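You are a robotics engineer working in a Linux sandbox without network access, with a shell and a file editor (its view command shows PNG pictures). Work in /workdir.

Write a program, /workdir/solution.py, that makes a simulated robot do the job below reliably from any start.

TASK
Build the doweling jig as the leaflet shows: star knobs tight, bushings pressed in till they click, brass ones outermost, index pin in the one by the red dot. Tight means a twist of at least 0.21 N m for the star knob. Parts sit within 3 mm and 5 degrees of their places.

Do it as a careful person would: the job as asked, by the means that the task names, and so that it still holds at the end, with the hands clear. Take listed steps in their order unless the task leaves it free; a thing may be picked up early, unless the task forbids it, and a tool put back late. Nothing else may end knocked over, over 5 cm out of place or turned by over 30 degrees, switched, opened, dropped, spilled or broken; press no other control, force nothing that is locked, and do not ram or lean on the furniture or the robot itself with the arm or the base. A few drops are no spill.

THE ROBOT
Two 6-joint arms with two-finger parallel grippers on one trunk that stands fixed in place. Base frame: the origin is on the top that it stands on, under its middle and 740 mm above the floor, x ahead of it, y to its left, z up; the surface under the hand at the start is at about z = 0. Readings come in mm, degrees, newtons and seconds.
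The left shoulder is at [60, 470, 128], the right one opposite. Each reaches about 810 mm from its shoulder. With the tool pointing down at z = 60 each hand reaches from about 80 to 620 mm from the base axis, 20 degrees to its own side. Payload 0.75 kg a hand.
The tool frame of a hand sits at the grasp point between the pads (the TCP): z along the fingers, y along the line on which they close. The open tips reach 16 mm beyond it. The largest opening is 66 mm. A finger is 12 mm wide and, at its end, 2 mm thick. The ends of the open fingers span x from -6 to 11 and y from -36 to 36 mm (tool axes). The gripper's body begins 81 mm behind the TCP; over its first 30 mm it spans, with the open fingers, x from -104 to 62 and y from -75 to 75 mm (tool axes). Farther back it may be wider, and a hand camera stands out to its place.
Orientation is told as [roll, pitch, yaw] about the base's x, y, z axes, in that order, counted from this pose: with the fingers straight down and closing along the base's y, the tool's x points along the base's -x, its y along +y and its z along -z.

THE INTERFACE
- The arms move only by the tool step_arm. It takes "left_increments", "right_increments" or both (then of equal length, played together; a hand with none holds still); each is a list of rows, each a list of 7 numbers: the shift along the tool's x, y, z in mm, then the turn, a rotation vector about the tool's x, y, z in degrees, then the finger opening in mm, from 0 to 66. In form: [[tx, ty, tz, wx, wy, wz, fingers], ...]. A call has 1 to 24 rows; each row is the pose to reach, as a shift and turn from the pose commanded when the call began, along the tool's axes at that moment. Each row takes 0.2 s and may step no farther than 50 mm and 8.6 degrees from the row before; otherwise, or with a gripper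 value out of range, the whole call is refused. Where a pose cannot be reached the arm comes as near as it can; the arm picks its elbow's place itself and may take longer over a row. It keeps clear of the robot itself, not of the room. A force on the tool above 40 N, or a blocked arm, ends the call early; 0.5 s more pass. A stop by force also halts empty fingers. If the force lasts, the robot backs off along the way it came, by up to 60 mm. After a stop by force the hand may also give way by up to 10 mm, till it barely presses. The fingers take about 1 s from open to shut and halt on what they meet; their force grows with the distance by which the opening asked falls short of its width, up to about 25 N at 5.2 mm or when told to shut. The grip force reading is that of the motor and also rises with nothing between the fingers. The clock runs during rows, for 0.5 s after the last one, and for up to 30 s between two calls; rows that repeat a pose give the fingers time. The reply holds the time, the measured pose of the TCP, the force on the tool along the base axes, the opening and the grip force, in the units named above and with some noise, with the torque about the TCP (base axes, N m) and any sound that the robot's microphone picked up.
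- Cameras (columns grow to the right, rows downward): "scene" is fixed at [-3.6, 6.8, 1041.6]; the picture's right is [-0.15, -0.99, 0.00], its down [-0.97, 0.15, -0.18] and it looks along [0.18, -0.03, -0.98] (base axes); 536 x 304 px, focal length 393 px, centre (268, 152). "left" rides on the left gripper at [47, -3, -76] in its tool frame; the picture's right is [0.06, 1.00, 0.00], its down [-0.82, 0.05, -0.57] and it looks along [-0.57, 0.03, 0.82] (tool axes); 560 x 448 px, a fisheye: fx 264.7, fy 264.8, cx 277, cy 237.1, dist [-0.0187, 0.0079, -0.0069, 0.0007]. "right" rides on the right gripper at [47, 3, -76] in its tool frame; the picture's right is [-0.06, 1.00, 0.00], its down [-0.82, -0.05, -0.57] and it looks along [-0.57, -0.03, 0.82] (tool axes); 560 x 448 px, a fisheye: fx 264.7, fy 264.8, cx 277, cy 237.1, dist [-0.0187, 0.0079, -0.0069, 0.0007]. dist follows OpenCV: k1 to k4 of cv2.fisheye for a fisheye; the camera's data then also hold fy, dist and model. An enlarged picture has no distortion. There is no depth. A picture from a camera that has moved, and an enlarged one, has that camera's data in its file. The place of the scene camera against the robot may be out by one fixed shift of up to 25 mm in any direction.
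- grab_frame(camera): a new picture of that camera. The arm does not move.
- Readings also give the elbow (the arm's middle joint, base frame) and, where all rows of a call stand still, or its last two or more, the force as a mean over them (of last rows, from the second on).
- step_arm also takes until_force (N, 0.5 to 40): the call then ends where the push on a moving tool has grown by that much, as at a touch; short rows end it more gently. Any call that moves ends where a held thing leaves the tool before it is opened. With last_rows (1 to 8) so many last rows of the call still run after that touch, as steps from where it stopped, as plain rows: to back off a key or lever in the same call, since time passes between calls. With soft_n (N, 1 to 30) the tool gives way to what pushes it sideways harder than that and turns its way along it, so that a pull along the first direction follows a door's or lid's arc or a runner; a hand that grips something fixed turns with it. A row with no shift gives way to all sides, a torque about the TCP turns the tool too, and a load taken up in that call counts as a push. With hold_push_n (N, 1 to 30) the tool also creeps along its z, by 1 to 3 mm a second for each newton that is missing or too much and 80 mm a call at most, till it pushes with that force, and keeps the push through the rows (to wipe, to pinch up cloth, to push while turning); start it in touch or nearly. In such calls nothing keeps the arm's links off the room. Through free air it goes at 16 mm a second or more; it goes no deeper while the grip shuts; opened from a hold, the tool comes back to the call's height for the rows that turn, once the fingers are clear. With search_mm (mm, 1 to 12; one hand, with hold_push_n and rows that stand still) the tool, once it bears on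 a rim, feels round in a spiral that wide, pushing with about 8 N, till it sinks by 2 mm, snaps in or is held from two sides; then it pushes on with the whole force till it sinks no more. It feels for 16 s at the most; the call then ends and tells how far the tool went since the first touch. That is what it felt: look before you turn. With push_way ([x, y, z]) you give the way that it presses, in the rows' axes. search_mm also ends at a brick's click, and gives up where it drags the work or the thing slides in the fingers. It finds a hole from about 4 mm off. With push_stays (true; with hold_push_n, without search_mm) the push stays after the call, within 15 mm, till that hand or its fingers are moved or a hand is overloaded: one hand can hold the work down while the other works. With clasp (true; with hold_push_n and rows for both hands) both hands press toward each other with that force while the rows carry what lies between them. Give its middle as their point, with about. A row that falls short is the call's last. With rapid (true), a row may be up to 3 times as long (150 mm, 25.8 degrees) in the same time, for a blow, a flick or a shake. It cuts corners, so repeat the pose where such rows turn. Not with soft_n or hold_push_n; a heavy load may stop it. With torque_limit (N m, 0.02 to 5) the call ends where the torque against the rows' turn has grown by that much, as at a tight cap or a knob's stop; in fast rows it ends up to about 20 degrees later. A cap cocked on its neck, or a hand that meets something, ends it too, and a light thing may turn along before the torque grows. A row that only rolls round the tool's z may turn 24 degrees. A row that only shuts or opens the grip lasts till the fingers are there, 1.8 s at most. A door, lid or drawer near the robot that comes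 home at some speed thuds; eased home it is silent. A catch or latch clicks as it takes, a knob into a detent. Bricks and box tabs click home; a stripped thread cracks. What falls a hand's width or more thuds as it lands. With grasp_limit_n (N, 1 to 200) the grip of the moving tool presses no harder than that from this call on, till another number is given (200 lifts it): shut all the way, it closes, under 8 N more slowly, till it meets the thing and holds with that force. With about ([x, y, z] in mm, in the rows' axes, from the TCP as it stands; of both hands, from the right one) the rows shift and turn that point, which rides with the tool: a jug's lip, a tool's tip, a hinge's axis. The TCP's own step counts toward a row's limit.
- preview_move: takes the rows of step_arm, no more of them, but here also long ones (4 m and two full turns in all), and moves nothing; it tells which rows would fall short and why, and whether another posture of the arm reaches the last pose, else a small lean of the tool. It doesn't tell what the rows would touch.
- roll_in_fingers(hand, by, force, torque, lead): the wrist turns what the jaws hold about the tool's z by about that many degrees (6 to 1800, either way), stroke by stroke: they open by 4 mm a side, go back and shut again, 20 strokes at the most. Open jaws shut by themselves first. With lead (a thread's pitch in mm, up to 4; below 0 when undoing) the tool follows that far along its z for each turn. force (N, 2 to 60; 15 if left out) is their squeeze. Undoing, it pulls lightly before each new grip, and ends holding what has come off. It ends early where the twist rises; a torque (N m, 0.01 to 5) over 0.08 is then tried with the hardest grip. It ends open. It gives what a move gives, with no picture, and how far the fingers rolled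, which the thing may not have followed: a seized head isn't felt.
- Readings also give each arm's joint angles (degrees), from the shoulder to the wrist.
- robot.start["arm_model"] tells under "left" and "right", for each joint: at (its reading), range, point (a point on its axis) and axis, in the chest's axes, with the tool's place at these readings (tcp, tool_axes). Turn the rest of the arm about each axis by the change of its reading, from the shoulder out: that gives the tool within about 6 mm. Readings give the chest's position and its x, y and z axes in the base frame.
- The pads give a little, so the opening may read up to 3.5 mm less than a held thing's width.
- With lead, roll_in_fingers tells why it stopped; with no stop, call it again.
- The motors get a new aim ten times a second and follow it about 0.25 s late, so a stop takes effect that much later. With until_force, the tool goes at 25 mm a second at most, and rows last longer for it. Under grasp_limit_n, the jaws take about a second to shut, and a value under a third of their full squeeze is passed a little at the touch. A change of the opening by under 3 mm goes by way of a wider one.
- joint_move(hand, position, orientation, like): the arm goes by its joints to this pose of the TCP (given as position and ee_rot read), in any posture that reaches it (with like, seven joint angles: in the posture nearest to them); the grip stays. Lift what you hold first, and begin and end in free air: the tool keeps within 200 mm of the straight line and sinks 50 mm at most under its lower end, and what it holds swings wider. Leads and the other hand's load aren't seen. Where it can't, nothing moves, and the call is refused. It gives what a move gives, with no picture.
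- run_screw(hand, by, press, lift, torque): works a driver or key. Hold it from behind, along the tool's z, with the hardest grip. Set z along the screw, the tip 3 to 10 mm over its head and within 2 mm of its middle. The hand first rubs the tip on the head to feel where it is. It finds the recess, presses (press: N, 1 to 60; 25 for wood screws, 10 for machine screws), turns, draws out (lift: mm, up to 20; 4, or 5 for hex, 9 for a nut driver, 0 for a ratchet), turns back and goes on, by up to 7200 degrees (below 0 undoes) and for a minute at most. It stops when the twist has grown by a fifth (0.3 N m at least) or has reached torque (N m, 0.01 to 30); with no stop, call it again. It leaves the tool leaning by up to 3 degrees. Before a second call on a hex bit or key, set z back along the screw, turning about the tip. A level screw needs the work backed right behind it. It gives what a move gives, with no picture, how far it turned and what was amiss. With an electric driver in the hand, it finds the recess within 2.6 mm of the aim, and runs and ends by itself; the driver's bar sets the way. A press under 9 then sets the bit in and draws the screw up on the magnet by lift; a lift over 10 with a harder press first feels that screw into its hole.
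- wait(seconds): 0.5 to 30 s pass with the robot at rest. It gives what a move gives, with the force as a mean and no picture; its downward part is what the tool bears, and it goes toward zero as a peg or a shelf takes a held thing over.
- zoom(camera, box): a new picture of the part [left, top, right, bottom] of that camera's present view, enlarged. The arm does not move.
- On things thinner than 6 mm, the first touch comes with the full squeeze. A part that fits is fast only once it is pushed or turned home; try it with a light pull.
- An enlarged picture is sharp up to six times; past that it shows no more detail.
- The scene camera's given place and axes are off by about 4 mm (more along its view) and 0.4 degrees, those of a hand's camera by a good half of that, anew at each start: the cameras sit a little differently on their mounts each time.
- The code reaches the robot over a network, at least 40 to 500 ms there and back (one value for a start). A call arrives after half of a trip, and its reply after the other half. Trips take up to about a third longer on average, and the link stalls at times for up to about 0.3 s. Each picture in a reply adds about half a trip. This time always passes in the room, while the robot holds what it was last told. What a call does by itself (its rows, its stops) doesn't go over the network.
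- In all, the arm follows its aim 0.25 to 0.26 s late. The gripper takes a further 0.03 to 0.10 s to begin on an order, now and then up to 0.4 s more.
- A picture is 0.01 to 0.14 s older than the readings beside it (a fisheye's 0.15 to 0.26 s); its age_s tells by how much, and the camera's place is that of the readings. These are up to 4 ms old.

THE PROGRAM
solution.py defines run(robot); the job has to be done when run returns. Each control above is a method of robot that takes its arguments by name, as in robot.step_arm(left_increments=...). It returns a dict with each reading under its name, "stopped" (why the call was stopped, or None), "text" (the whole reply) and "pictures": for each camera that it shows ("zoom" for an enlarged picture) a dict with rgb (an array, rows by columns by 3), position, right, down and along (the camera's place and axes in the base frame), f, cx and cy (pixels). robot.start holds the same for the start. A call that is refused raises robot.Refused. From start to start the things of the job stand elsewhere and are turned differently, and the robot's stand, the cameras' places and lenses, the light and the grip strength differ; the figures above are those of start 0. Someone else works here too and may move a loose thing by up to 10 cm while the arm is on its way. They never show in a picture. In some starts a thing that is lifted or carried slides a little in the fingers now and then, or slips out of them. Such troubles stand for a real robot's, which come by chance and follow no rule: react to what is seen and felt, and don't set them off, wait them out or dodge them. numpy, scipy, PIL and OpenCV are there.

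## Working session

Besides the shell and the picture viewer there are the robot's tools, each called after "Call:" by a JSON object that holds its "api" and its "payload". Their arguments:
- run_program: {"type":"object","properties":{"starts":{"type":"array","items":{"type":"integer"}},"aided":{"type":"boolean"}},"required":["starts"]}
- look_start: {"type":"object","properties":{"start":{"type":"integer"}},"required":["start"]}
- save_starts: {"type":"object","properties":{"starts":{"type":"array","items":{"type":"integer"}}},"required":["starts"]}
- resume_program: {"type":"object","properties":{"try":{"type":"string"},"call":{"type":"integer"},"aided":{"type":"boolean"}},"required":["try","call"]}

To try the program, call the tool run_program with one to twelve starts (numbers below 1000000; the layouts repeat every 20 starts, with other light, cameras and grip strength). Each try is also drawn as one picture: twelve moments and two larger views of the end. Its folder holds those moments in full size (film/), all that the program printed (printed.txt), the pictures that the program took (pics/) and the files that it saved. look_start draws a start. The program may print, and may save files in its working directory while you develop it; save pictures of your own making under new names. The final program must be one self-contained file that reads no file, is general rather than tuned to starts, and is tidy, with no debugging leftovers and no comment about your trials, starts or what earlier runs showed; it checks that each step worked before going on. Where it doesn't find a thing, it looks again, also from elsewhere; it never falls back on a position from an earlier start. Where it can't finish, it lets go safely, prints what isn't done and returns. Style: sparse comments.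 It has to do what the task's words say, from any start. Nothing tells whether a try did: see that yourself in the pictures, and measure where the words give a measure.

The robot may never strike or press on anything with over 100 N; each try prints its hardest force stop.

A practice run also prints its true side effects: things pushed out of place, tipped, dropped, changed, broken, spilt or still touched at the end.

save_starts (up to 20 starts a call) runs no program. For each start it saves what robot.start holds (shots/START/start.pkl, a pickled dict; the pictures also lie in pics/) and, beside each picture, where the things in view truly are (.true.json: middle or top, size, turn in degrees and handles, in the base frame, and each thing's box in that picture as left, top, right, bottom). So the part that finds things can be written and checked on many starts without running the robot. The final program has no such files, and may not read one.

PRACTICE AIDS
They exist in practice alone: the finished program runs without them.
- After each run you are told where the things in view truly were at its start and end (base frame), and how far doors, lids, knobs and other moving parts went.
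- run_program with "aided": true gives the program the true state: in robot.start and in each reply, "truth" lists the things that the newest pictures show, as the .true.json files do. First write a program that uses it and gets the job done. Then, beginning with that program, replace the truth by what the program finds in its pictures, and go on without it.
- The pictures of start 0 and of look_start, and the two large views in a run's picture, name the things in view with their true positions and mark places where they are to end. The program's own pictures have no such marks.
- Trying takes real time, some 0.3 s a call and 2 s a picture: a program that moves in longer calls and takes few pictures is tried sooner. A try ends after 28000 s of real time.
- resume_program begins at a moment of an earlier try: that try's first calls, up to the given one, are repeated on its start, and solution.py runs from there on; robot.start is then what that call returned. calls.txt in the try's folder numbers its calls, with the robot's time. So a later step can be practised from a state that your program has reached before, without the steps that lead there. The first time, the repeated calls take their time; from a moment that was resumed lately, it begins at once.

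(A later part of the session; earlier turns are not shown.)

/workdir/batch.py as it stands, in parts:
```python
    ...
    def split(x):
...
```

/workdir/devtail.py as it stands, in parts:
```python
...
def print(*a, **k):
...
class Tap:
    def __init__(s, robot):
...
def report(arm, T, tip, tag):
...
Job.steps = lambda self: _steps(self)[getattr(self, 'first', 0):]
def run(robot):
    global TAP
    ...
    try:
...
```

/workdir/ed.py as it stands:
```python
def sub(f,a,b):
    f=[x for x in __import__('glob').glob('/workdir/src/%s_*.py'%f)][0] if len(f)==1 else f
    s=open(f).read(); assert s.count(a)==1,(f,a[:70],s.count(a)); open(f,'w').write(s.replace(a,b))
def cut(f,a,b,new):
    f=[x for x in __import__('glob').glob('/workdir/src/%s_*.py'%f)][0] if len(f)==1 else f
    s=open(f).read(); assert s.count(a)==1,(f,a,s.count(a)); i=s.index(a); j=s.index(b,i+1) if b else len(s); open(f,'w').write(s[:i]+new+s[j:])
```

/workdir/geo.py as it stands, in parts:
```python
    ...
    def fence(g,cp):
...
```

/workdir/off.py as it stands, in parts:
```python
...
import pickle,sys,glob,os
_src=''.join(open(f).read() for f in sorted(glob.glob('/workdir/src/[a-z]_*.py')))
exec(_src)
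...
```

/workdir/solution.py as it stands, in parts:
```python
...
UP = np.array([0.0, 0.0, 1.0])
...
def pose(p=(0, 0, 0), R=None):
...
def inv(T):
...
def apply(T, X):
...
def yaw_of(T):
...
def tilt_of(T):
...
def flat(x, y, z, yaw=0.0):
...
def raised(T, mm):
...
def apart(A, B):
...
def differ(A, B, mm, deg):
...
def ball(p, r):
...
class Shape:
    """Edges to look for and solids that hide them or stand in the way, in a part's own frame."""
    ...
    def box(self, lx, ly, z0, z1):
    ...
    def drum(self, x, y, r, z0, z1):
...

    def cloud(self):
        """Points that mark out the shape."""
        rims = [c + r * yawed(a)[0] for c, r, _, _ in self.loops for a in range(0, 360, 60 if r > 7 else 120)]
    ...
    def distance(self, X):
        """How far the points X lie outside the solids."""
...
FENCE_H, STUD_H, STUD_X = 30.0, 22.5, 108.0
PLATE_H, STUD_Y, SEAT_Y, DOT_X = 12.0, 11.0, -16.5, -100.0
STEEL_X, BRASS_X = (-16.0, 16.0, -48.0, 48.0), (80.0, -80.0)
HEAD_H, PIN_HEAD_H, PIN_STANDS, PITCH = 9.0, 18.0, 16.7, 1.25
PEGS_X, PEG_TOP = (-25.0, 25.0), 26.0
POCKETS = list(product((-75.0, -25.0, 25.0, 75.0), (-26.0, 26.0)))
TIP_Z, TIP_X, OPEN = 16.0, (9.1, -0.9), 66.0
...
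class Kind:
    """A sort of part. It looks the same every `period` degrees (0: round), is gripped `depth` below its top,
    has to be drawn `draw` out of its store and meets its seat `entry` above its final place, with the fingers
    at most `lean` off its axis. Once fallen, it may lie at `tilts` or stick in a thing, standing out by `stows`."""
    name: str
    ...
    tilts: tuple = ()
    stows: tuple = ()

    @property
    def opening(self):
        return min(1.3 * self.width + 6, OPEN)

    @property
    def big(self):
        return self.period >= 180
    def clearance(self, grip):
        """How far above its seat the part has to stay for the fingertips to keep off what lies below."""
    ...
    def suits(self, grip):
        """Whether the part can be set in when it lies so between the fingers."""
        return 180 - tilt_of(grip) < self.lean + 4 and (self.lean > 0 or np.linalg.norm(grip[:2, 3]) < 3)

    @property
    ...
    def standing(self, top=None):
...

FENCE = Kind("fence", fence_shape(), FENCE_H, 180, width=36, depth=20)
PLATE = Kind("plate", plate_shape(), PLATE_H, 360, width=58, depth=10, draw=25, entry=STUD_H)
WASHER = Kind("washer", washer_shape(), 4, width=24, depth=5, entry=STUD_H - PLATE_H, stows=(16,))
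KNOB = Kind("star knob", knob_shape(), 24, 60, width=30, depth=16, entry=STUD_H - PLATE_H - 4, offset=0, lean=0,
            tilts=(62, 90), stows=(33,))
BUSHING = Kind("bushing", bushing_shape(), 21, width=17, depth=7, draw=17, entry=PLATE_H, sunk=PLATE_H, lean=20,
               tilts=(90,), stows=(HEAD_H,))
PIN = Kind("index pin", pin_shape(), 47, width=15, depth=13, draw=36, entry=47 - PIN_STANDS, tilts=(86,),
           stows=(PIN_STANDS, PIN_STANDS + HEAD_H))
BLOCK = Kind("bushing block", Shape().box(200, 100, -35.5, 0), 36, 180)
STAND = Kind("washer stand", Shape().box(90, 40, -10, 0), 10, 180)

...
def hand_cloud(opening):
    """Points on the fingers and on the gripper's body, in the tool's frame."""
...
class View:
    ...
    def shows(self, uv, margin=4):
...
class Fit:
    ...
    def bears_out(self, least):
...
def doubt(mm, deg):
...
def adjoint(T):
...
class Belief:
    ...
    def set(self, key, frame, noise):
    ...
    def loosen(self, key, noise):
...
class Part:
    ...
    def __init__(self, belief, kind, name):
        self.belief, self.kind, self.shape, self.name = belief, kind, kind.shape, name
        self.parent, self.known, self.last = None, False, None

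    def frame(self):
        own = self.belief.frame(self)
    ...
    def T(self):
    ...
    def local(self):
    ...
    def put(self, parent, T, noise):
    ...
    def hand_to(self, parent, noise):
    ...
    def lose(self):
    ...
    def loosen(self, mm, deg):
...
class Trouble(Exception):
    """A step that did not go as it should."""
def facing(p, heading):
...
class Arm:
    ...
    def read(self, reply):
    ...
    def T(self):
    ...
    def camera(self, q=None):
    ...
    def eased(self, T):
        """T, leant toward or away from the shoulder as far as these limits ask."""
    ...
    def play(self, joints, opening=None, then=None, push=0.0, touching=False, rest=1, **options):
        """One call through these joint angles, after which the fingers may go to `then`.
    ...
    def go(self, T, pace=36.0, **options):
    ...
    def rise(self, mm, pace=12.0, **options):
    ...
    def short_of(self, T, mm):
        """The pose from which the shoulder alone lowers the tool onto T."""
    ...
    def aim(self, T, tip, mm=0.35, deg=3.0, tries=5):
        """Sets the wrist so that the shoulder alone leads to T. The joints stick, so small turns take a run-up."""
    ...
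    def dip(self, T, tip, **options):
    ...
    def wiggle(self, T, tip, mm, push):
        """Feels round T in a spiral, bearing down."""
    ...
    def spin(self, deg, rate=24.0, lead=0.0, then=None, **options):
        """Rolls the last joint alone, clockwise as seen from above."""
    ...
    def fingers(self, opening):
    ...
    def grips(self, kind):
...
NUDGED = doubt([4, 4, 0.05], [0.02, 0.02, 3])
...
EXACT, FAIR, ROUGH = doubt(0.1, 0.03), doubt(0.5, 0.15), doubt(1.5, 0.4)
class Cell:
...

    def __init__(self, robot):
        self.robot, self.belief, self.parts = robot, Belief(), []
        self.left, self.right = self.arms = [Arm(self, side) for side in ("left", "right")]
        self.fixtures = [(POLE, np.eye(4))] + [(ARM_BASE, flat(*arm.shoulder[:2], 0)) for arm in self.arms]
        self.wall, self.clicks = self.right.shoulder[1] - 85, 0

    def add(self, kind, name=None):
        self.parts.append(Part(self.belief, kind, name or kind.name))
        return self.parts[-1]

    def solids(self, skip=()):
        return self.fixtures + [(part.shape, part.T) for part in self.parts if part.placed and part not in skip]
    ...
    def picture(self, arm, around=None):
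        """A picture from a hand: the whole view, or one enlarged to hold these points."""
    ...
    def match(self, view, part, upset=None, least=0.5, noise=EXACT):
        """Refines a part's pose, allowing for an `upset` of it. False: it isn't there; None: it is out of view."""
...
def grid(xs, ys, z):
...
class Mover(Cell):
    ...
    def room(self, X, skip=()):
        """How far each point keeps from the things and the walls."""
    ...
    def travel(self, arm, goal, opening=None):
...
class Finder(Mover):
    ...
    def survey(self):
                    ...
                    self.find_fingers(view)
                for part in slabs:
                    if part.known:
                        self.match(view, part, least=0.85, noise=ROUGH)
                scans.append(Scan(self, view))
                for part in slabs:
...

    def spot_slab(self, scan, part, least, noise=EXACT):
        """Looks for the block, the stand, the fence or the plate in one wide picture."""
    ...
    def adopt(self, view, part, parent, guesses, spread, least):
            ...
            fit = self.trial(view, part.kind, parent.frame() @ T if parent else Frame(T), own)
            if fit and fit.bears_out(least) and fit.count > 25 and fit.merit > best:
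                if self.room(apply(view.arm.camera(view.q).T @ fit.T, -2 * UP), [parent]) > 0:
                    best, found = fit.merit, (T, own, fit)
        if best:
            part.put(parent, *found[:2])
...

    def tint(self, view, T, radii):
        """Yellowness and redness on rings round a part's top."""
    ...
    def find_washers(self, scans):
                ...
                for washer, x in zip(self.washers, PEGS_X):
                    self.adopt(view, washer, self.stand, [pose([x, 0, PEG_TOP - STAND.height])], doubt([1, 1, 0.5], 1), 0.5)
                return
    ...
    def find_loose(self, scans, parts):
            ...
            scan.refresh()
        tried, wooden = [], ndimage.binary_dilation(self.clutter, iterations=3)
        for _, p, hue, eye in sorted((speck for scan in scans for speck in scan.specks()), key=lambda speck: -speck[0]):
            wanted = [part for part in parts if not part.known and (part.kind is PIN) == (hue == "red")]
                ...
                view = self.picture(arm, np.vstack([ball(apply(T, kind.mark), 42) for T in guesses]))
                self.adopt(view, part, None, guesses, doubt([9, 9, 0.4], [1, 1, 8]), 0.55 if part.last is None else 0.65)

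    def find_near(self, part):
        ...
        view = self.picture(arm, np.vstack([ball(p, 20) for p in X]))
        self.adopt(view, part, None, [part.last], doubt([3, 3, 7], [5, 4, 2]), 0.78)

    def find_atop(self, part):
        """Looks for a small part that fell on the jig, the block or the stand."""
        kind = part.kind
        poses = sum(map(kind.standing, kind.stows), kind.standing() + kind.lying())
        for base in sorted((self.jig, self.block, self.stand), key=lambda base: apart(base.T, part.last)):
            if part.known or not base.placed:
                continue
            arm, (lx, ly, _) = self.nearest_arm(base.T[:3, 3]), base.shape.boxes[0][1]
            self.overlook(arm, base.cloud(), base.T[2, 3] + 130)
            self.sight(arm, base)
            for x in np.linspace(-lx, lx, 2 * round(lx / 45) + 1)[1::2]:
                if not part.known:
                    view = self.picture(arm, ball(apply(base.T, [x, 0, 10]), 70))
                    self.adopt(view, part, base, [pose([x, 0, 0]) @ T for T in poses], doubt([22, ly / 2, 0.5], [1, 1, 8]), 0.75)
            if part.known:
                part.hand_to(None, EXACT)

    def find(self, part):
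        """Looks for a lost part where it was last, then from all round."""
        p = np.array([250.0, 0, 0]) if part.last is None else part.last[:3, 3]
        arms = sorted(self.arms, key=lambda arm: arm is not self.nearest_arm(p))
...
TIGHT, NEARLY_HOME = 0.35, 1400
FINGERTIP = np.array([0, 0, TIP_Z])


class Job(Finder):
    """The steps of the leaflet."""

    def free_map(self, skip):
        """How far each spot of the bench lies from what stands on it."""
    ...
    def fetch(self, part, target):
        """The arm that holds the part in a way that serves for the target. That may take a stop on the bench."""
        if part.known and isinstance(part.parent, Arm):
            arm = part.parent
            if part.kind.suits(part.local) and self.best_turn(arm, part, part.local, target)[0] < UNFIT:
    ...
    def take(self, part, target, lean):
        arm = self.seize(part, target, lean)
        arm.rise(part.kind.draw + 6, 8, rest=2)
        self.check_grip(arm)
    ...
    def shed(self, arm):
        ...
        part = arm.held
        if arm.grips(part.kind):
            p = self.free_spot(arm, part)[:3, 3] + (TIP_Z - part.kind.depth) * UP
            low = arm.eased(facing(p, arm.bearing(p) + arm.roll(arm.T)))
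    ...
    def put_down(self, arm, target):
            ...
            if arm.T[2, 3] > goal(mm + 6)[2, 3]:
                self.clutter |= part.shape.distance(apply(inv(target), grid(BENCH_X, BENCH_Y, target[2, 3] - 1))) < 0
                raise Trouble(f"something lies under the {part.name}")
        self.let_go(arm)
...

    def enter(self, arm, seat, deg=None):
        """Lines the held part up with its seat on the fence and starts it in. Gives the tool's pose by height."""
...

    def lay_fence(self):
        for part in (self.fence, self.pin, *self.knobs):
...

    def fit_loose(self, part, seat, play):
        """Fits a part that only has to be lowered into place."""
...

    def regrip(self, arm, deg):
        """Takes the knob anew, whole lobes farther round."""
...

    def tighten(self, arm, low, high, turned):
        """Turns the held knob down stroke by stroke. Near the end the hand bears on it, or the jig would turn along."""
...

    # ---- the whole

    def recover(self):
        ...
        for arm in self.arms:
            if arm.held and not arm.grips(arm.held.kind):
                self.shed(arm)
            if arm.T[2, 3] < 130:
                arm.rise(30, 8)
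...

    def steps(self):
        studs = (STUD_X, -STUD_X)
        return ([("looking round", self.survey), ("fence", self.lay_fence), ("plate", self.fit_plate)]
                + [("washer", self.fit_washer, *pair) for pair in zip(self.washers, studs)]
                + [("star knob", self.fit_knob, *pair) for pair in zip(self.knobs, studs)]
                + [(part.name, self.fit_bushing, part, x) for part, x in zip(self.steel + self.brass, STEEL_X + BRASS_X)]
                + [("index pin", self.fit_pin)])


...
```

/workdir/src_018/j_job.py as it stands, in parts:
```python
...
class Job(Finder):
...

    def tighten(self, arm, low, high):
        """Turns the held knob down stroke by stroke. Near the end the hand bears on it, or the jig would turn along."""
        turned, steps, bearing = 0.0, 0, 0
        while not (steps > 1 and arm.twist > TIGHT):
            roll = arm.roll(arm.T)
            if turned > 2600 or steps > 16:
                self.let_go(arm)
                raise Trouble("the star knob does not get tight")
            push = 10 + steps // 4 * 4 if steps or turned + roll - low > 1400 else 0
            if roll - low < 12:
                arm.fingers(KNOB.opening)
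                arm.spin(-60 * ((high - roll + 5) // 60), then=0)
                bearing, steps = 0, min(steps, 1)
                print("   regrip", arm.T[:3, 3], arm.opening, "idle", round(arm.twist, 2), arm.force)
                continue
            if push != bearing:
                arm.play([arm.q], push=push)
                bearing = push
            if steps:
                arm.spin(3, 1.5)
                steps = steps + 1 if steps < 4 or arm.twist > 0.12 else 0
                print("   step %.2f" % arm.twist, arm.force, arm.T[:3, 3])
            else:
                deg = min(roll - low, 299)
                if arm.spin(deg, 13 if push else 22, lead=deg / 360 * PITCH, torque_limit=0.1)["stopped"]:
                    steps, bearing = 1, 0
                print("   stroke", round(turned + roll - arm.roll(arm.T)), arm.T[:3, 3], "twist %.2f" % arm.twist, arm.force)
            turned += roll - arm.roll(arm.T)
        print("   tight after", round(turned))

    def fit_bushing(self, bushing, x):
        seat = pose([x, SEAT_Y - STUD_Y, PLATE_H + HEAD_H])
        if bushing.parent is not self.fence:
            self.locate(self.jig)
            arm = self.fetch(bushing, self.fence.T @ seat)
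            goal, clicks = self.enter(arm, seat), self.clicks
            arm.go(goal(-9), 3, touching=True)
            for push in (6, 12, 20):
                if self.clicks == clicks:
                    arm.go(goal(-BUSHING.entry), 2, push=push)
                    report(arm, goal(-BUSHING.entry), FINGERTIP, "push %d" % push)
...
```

```bash
cd /workdir; cp -r src src_021; cat > e1.py <<'EOF'
from ed import *
# ---- kinds
sub('b','''    at most `lean` off its axis. Once fallen, it may lie at `tilts` or stick in a thing, standing out by `stows`."""''',
'''    at most `lean` off its axis. Once fallen, it may lie at `tilts` or stick in a thing, standing out by `stows`,
    and counts as found where a share `plain` of its edges shows."""''')
sub('b','''    stows: tuple = ()
''','''    stows: tuple = ()
    plain: float = 0.7
''')
sub('b','''        return 180 - tilt_of(grip) < self.lean + 4 and (self.lean > 0 or np.linalg.norm(grip[:2, 3]) < 3)
''','''        off = grip[:3, 3] - self.grip(0)[:3, 3]
        return 180 - tilt_of(grip) < self.lean + 4 and (self.lean > 0 or (np.linalg.norm(off[:2]) < 3 and abs(off[2]) < 4.5))
''')
sub('b','tilts=(62, 90), stows=(33,))','tilts=(62, 90), stows=(33,), plain=0.58)')
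sub('b','stows=(PIN_STANDS, PIN_STANDS + HEAD_H))','stows=(PIN_STANDS, PIN_STANDS + HEAD_H), plain=0.45)')
sub('b','''STAND = Kind("washer stand", Shape().box(90, 40, -10, 0), 10, 180)''','''STAND = Kind("washer stand", stand_shape(), STAND_H, 180)''')
sub('b','PEGS_X, PEG_TOP = (-25.0, 25.0), 26.0','STAND_H, PEGS_X, PEG_H = 10.0, (-25.0, 25.0), 16.0')
sub('b','''FENCE = Kind("fence"''','''def stand_shape():
    shape = Shape().box(90, 40, -STAND_H, 0)
    for x in PEGS_X:
        shape.drum(x, 0, 4, 0, PEG_H - 5)
    return shape


FENCE = Kind("fence"''')
sub('b','entry=STUD_H - PLATE_H, stows=(16,))','entry=STUD_H - PLATE_H, stows=(PEG_H,))')
sub('i','pose([x, 0, PEG_TOP - STAND.height])','pose([x, 0, PEG_H])')
# ---- parts
sub('d','''        self.parent, self.known, self.last = None, False, None
''','''        self.parent, self.known, self.last = None, False, None
        self.seat, self.turned, self.fast = None, 0.0, False
''')
sub('d','''    def cloud(self):
        return apply(self.T''','''    @property
    def held(self):
        return self.known and self.parent is not None and not isinstance(self.parent, Part)

    def cloud(self):
        return apply(self.T''')
# ---- finding
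sub('i','''            if fit and fit.bears_out(least) and fit.count > 25 and fit.merit > best:
                if self.room(apply(view.arm.camera(view.q).T @ fit.T, -2 * UP), [parent]) > 0:
                    best, found = fit.merit, (T, own, fit)
''','''            if fit and fit.bears_out(least) and fit.count > 25 and fit.merit > best:
                if self.may_be(view, part, view.arm.camera(view.q).T @ fit.T):
                    best, found = fit.merit, (T, own, fit)
''')
sub('i','''    def tint(self, view, T, radii):''','''    def may_be(self, view, part, T):
        """A part's outline counts only where no other small part is known, and the pin's only where it is red."""
        others = [other for other in self.parts if other.placed and other is not part and not other.kind.big]
        if not part.kind.big and any(np.linalg.norm((other.T - T)[:3, 3]) < 9 for other in others):
            return False
        return part.kind is not PIN or np.median(self.tint(view, T @ pose(PIN.mark), [2])[1]) > 0.1

    def tint(self, view, T, radii):''')
sub('i','''        for part in slabs:
            if not part.known:
                self.find(part)
        self.find_washers''','''        for part in slabs:
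            self.locate(part)
        self.clutter |= self.footprint(PLATE, self.plate.T)
        self.find_washers''')
sub('i','''    def spot_slab(self''','''    @staticmethod
    def footprint(kind, T):
        return kind.shape.distance(apply(inv(T), grid(BENCH_X, BENCH_Y, T[2, 3] - 3))) < 2

    def spot_slab(self''')
sub('i','''        tried, wooden = [], ndimage.binary_dilation(self.clutter, iterations=3)
''','''        tried, wooden = [], ndimage.binary_dilation(self.clutter, iterations=5)
''')
sub('i','''0.55 if part.last is None else 0.65)''','''0.55 if part.last is None else kind.plain)''')
sub('i','''        self.adopt(view, part, None, [part.last], doubt([3, 3, 7], [5, 4, 2]), 0.78)''',
'''        guesses = [raised(part.last, -mm) for mm in (0, 15, 30) if part.last[2, 3] - mm > part.kind.height]
        self.adopt(view, part, None, guesses, doubt([3, 3, 6], [5, 4, 2]), max(part.kind.plain, 0.6 + 0.18 * part.kind.big))''')
cut('i','    def find_atop(self','    def find(self','''    def find_atop(self, part):
        """Looks for a small part that fell on the jig, the block or the stand."""
        kind = part.kind
        poses = sum(map(kind.standing, kind.stows), kind.standing())
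        for base in sorted((self.jig, self.block, self.stand), key=lambda base: apart(base.T, part.last)):
            if part.known or not base.placed:
                continue
            arm, (lx, ly, _) = self.nearest_arm(base.T[:3, 3]), base.shape.boxes[0][1]
            self.overlook(arm, base.cloud(), base.T[2, 3] + 130)
            self.sight(arm, base)
            for x in np.linspace(-lx, lx, 2 * round(lx / 35) + 1)[1::2]:
                if not part.known:
                    view = self.picture(arm, ball(apply(base.T, [x, 0, 10]), 60))
                    spots = product((x - 17, x + 17), np.linspace(-ly, ly, 2 * round(ly / 17) + 1)[1::2], [0])
                    guesses = [pose(spot) @ T for spot in spots for T in poses]
                    self.adopt(view, part, base, guesses, doubt([10, 10, 0.5], [1, 1, 8]), max(kind.plain, 0.7))
            if part.known:
                part.hand_to(None, EXACT)

''')
# ---- the job
sub('j','''FINGERTIP = np.array([0, 0, TIP_Z])
''','''FINGERTIP = np.array([0, 0, TIP_Z])
PLAY = {PLATE: doubt([0.3, 0.3, 0.2], [0.2, 0.1, 0.15]), WASHER: doubt(0.3, 0.5), KNOB: doubt([0.3, 0.3, 1], [0.5, 0.5, 15]),
        BUSHING: doubt([0.15, 0.15, 0.5], 0.5), PIN: doubt([0.2, 0.2, 1.5], 0.7)}
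''')
sub('j','''    def free_map(self''','''    def __init__(self, robot):
        super().__init__(robot)
        self.plate.seat = pose([0, -STUD_Y, PLATE_H])
        for washer, knob, x in zip(self.washers, self.knobs, (STUD_X, -STUD_X)):
            washer.seat = pose([x, 0, PLATE_H + WASHER.height])
            knob.seat = raised(washer.seat, KNOB.height)
        for bushing, x in zip(self.steel + self.brass, STEEL_X + BRASS_X):
            bushing.seat = self.plate.seat @ pose([x, SEAT_Y, HEAD_H])
        self.pin.seat = raised(min(self.brass, key=lambda bushing: abs(bushing.seat[0, 3] - DOT_X)).seat, PIN_STANDS)

    def free_map(self''')
sub('j','''        if part.known and isinstance(part.parent, Arm):
''','''        if part.held:
''')
sub('j','''                self.clutter |= part.shape.distance(apply(inv(target), grid(BENCH_X, BENCH_Y, target[2, 3] - 1))) < 0
''','''                self.clutter |= self.footprint(part.kind, target)
''')
cut('j','    def enter(self','    def lay_fence','''    def place(self, part):
        self.locate(self.jig)
        return self.fence.T @ part.seat

    def home(self, arm, mm=0.0):
        """The tool's pose that holds its part so high above the seat."""
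        return raised(self.fence.T @ arm.held.seat @ inv(arm.held.local), mm)

    def height(self, arm):
        foot = apply(arm.held.local, [0, 0, -arm.held.kind.height])
        return (apply(arm.T, foot) - apply(self.home(arm), foot))[2]

    def seated(self, part, mm):
        """Whether a part that no hand holds sticks in its seat, at most so high above it."""
        self.locate(part)
        off = inv(self.place(part)) @ part.T
        if part.held or np.linalg.norm(off[:2, 3]) > 4 or tilt_of(off) > 8 or off[2, 3] > mm:
            return False
        part.hand_to(self.fence, EXACT)
        return True

    def take_seated(self, part):
        arm = self.seize(part, self.place(part), part.kind.lean)
        part.seat = flat(*part.seat[:3, 3], yaw_of(inv(self.fence.T) @ part.T))
        return arm

    def enter(self, arm, deg=None):
        """Lines the held part up with its seat, turned by `deg`, and starts it in."""
        part, kind = arm.held, arm.held.kind
        if deg is None:
            deg = self.best_turn(arm, part, part.local, self.place(part))[1]
        part.seat = part.seat @ flat(0, 0, 0, deg)

        def goal(mm=0.0):
            return self.home(arm, kind.entry + mm)

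        def check(around=()):
            grip, view = part.local, self.check_grip(arm, around)
            if differ(grip, part.local, 5, 5) or not kind.suits(part.local):
                raise Trouble(f"the {part.name} has slid in the fingers")
            return view
        if kind.big:
            self.sight_studs(arm, goal(24))
            self.travel(arm, arm.eased(goal(40)))
            check()
        else:
            self.travel(arm, arm.eased(goal(24)))
            self.sight(arm, self.jig)
        arm.go(arm.short_of(goal(), 7), 12, rest=2)
        self.match(check([ball(apply(self.place(part), [0, 0, -kind.height / 2]), 24)]), self.jig)
        foot = apply(part.local, [0, 0, -kind.height])
        if differ(arm.T, arm.short_of(goal(), 7), 4, 1.5 if kind.big else 3.5) or self.height(arm) < kind.entry + 2:
            arm.go(arm.short_of(goal(), 7), 6)
        arm.aim(goal(), foot, 0.45 if kind.big else 0.3, 0.2 if kind.big else 3)
        report(arm, goal(), foot, "aimed")
        arm.dip(goal(-3.5), foot, touching=True)
        report(arm, goal(), foot, "dipped")
        if kind is KNOB:
            check()
            return
        for mm in (1.0, 1.9):
            if self.height(arm) > kind.entry - 2.2:
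                arm.wiggle(goal(), foot, mm, 6 if kind.big else 3)
                report(arm, goal(), foot, "wiggled")
        if self.height(arm) > kind.entry - 2:
            self.fence.loosen([1, 1, 0], [0, 0, 0.5])
            raise Trouble(f"the {part.name} did not go in")

    def lower(self, arm):
        """Lets a part that has started in go all the way down, with a wiggle where it sticks."""
        part, kind = arm.held, arm.held.kind
        clear = kind.clearance(part.local)
        for mm in (0, 1.2, 2.2):
            if mm:
                self.check_grip(arm)
                arm.wiggle(self.home(arm, clear), apply(part.local, [0, 0, -kind.height]), mm, 3)
            arm.go(self.home(arm, clear + (0.5 if kind is WASHER else -1.2)), 3.5, touching=True)
            report(arm, self.home(arm, clear), FINGERTIP, "down")
            if arm.T[2, 3] < self.home(arm, clear + 2.5)[2, 3]:
                return
        self.fence.loosen([2, 2, 0], [0, 0, 1])
        raise Trouble(f"the {part.name} sticks")

    def leave(self, arm):
        part = arm.held
        self.let_go(arm)
        part.put(self.fence, part.seat, PLAY[part.kind])
        self.fence.loosen([1, 1, 0], [0, 0, 0.5])
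        arm.rise(part.kind.depth + 18, 8, rest=2)

    def inspect(self, part):
        """Looks, if need be from a second place, whether a part that was let go sits in its seat."""
        arm = min(self.arms, key=lambda arm: np.linalg.norm((arm.T - part.T)[:3, 3]))
        for again in (np.linalg.norm((arm.T - part.T)[:3, 3]) > 60, True):
            if again:
                arm = self.nearest_arm(part.T[:3, 3])
                self.overlook(arm, part.cloud(), part.T[2, 3] + 75)
            if not part.kind.big:
                self.sight(arm, self.jig)
            if self.match(self.close_up(arm, part), part, NUDGED if part.kind.big else None, 0.75 if part.kind.big else 0.6):
                print("   height %.1f" % (part.local[2, 3] - part.seat[2, 3]))
                if self.seated(part, 2.5):
                    return
        part.lose()
        raise Trouble(f"the {part.name} does not sit in its place")

''')
cut('j','    def fit_loose(self','    def regrip(self','''    def fit_loose(self, part):
        """Fits a part that only has to be lowered into place."""
        if not self.seated(part, 2.5):
            arm = self.fetch(part, self.place(part))
            self.enter(arm)
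            self.lower(arm)
            self.leave(arm)
        self.inspect(part)

    def sweep(self, arm):
        """The widest range of the wrist's roll in which the hand turns its knob freely."""
        p, rolls = self.place(arm.held)[:3, 3], np.arange(-160, 161, 10)
        X = np.array([apply(facing(p, arm.bearing(p) + roll), hand_cloud(KNOB.opening)) for roll in rolls])
        runs, count = ndimage.label(self.room(X, [arm.held, *self.washers]).min(1) > 4)
        free = max((rolls[runs == k] for k in range(1, count + 1)), key=len, default=[0])
        if np.ptp(free) < 70:
            raise Trouble("there is no room to turn the knob")
        return free[0], free[-1]

    def fit_knob(self, knob):
        started = self.seated(knob, KNOB.entry + 2)
        arm = self.take_seated(knob) if started else self.fetch(knob, self.place(knob))
        low, high = self.sweep(arm)
        if not started:
            p, knob.turned = self.place(knob)[:3, 3], 0.0
            self.enter(arm, yaw_of(inv(self.place(knob)) @ facing(p, arm.bearing(p) + high - 4) @ knob.local))
        knob.fast = True
        tight = self.tighten(arm, low, high)
        self.belief.loosen(self.fence, adjoint(knob.seat) @ doubt([1.5, 1.5, 0], [0, 0, 3]) @ adjoint(knob.seat).T)
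        if not NEARLY_HOME <= knob.turned <= 2 * NEARLY_HOME:
            self.unscrew(arm, low, high)
            raise Trouble("the star knob did not take the thread")
        knob.seat = flat(*knob.seat[:3, 3], yaw_of(inv(self.fence.T) @ knob.T))
        self.leave(arm)
        if not tight:
            raise Trouble("the star knob is not yet tight")
        self.sight(arm, self.jig)

''')
cut('j','    def tighten(self','    # ---- the whole','''    def tighten(self, arm, low, high):
        """Turns the held knob down stroke by stroke. Near the end the hand bears on it, or the jig would turn along."""
        knob, steps, bearing = arm.held, 0, 0
        while not (steps > 1 and arm.twist > TIGHT):
            roll = arm.roll(arm.T)
            if knob.turned > 2 * NEARLY_HOME or steps > 16:
                return False
            push = 10 + steps // 4 * 4 if steps or knob.turned + roll - low > NEARLY_HOME else 0
            if roll - low < 12:
                self.regrip(arm, roll - high - 5)
                bearing, steps = 0, min(steps, 1)
                continue
            if push != bearing:
                arm.play([arm.q], push=push)
                bearing = push
            if steps:
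                arm.spin(3, 1.5)
                steps = steps + 1 if steps < 4 or arm.twist > 0.12 else 0
                print("   step %.2f" % arm.twist, arm.force, arm.T[:3, 3])
            else:
                deg = min(roll - low, 299)
                if arm.spin(deg, 13 if push else 22, lead=deg / 360 * PITCH, torque_limit=0.1)["stopped"]:
                    steps, bearing = 1, 0
                print("   stroke", round(knob.turned + roll - arm.roll(arm.T)), arm.T[:3, 3], "twist %.2f" % arm.twist, arm.force)
            knob.turned += roll - arm.roll(arm.T)
        print("   tight after", round(knob.turned))
        return True

    def unscrew(self, arm, low, high):
        knob = arm.held
        knob.turned = min(knob.turned, 1.3 * NEARLY_HOME)
        while knob.turned > -200:
            if high - arm.roll(arm.T) < 12:
                self.regrip(arm, arm.roll(arm.T) - low + 5)
            stroke = min(high - arm.roll(arm.T), 299)
            arm.spin(-stroke, 15, lead=-stroke / 360 * PITCH)
            knob.turned -= stroke
        knob.turned, knob.fast = 0.0, False

    def fit_bushing(self, bushing):
        pressed, clicks = bushing.fast, self.clicks
        if self.seated(bushing, 5):
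            arm = self.take_seated(bushing)
        else:
            arm, pressed = self.fetch(bushing, self.place(bushing)), False
            self.enter(arm)
        bushing.fast = True
        for push in (0, 6, 12, 14, 22):
            if self.clicks > clicks or not arm.grips(BUSHING):
                break
            with suppress(Trouble):
                if push == 14 and self.height(arm) < 4:
                    # The fingertips may stand on the plate, so they take hold higher up.
                    arm.fingers(BUSHING.opening)
                    arm.go(self.home(arm, 3), 2, touching=True)
                    arm.fingers(0)
                arm.go(self.home(arm, 0 if push else 3), 2 if push else 3, push=push, touching=True)
            report(arm, self.home(arm), FINGERTIP, "push %d" % push)
        print("   click", self.clicks - clicks)
        if self.clicks == clicks and not (pressed and self.height(arm) < 1):
            raise Trouble(f"the {bushing.name} did not click")
        with suppress(Trouble):
            self.leave(arm)

''')
sub('j','''            if arm.held and not arm.grips(arm.held.kind):
                self.shed(arm)
''','''            if arm.held and (arm.held.fast or not arm.grips(arm.held.kind)):
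                self.shed(arm)
''')
sub('j','''        if arm.grips(part.kind):
            p = self.free_spot''','''        if arm.grips(part.kind) and not part.fast:
            p = self.free_spot''')
sub('j','''        arm = self.seize(part, target, lean)
        arm.rise(''','''        arm, part.fast = self.seize(part, target, lean), False
        arm.rise(''')
cut('j','    def steps(self','def run(robot)','''    def steps(self):
        fitting = [(self.fit_loose, [self.plate, *self.washers]), (self.fit_knob, self.knobs),
                   (self.fit_bushing, self.steel + self.brass), (self.fit_loose, [self.pin])]
        return ([("looking round", self.survey), ("fence", self.lay_fence)]
                + [(part.name, fit, part) for fit, parts in fitting for part in parts])


''')
EOF
python e1.py && cat > build.py <<'EOF'
import glob,sys,re
parts=[open(f).read() for f in sorted(glob.glob('/workdir/src/[a-z]_*.py'))]
if sys.argv[1:]:
    parts.append('\n\n'+open('/workdir/devtail.py').read())
    for a in sys.argv[2:]: parts.append('\n'+(open(a).read() if a.endswith('.py') else a)+'\n')
else:
    parts=[re.sub(r'(?m)^ +(print\("   |report\().*\n','',p) for p in parts]
open('/workdir/solution.py','w').write(''.join(parts))
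compile(''.join(parts),'solution.py','exec')
EOF
python build.py && python -m pyflakes solution.py; python build.py dev; grep -n "PEG_TOP\|isinstance(part.parent" src/*
```

```text
python3.13: No module named pyflakes
```

```bash
cd /workdir; cat > e2.py <<'EOF'
from ed import *
cut('j','        for push in (0, 6, 12, 14, 22):','            report(arm, self.home(arm), FINGERTIP','''        for push in (0, 6, 12, 20):
            if self.clicks > clicks or not arm.grips(BUSHING):
                break
            with suppress(Trouble):
                arm.go(self.home(arm, 0 if push else 3), 2 if push else 3, push=push, touching=True)
''')
EOF
python e2.py; cat > lint.py <<'EOF'
import ast,symtable,builtins,sys,re
s=open('/workdir/solution.py').read(); top=symtable.symtable(s,'s','exec'); t=ast.parse(s)
g={x.get_name() for x in top.get_symbols() if x.is_assigned() or x.is_imported() or x.is_namespace()}|set(dir(builtins))
def walk(tb):
    for x in tb.get_symbols():
        if x.is_referenced() and x.is_global() and x.get_name() not in g: print('undefined',x.get_name(),'in',tb.get_name())
        if tb.get_type()=='function' and x.is_local() and not x.is_referenced() and x.get_name() not in('_','self') and not any(x.get_name() in [y.get_name() for y in c.get_symbols()] for c in tb.get_children()): print('unused local',x.get_name(),'in',tb.get_name())
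    for c in tb.get_children(): walk(c)
walk(top)
for n in sorted(g-set(dir(builtins))):
    if len(re.findall(r'\b%s\b'%n,s))<2: print('unused global',n)
defs={n.name for n in ast.walk(t) if isinstance(n,ast.FunctionDef)}
stores={n.attr for n in ast.walk(t) if isinstance(n,ast.Attribute) and isinstance(n.ctx,ast.Store)}|{n.target.id for n in ast.walk(t) if isinstance(n,ast.AnnAssign)}
for d in defs|stores:
    if len(re.findall(r'\b%s\b'%d,s))<2: print('unused def',d)
for n in ast.walk(t):
    if isinstance(n,ast.Attribute) and isinstance(n.value,ast.Name) and n.value.id in('self','arm','part','kind','knob','view','bushing') and n.attr not in defs|stores: print('no attr',n.value.id,n.attr,n.lineno)
print(len(s.split('\n')),'lines, longest',max(map(len,s.split('\n'))))
EOF
python build.py && python lint.py; python build.py dev
```

```text
unused local .0 in genexpr
unused local X in distance
unused local top in standing
unused local .0 in genexpr
unused local opening in hand_cloud
unused local normal in edge_maps
unused local strength in edge_maps
unused local .0 in genexpr
unused local .0 in genexpr
unused local .0 in genexpr
unused local blot in likely_poses
unused local .0 in genexpr
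unused local reach in best_fit
unused local .0 in genexpr
unused local .0 in genexpr
unused local .0 in genexpr
unused local tip in wiggle
unused local mm in wiggle
unused local skip in solids
unused local camera in screen
unused local outer in specks
unused local .0 in genexpr
unused local .0 in genexpr
unused local scans in hunt
unused local name in hunt
unused local reach in hunt
unused local .0 in genexpr
unused local .0 in genexpr
unused local .0 in genexpr
unused local arm in costs
unused local hand in costs
unused local .0 in genexpr
unused local .0 in genexpr
unused local .0 in genexpr
unused local grip in best_turn
unused local target in best_turn
unused local tips in best_grasp
unused local .0 in genexpr
unused local .0 in genexpr
unused local score in spot_slab
unused local .0 in genexpr
unused local .0 in genexpr
unused local .0 in genexpr
unused local .0 in genexpr
unused local poses in find_atop
unused local skip in free_map
unused local .0 in genexpr
unused local .0 in genexpr
unused local aside in sight_studs
unused local along in sight_studs
unused local p in sweep
unused local .0 in genexpr
unused local .0 in genexpr
unused def force
unused def __matmul__
1960 lines, longest 128
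```

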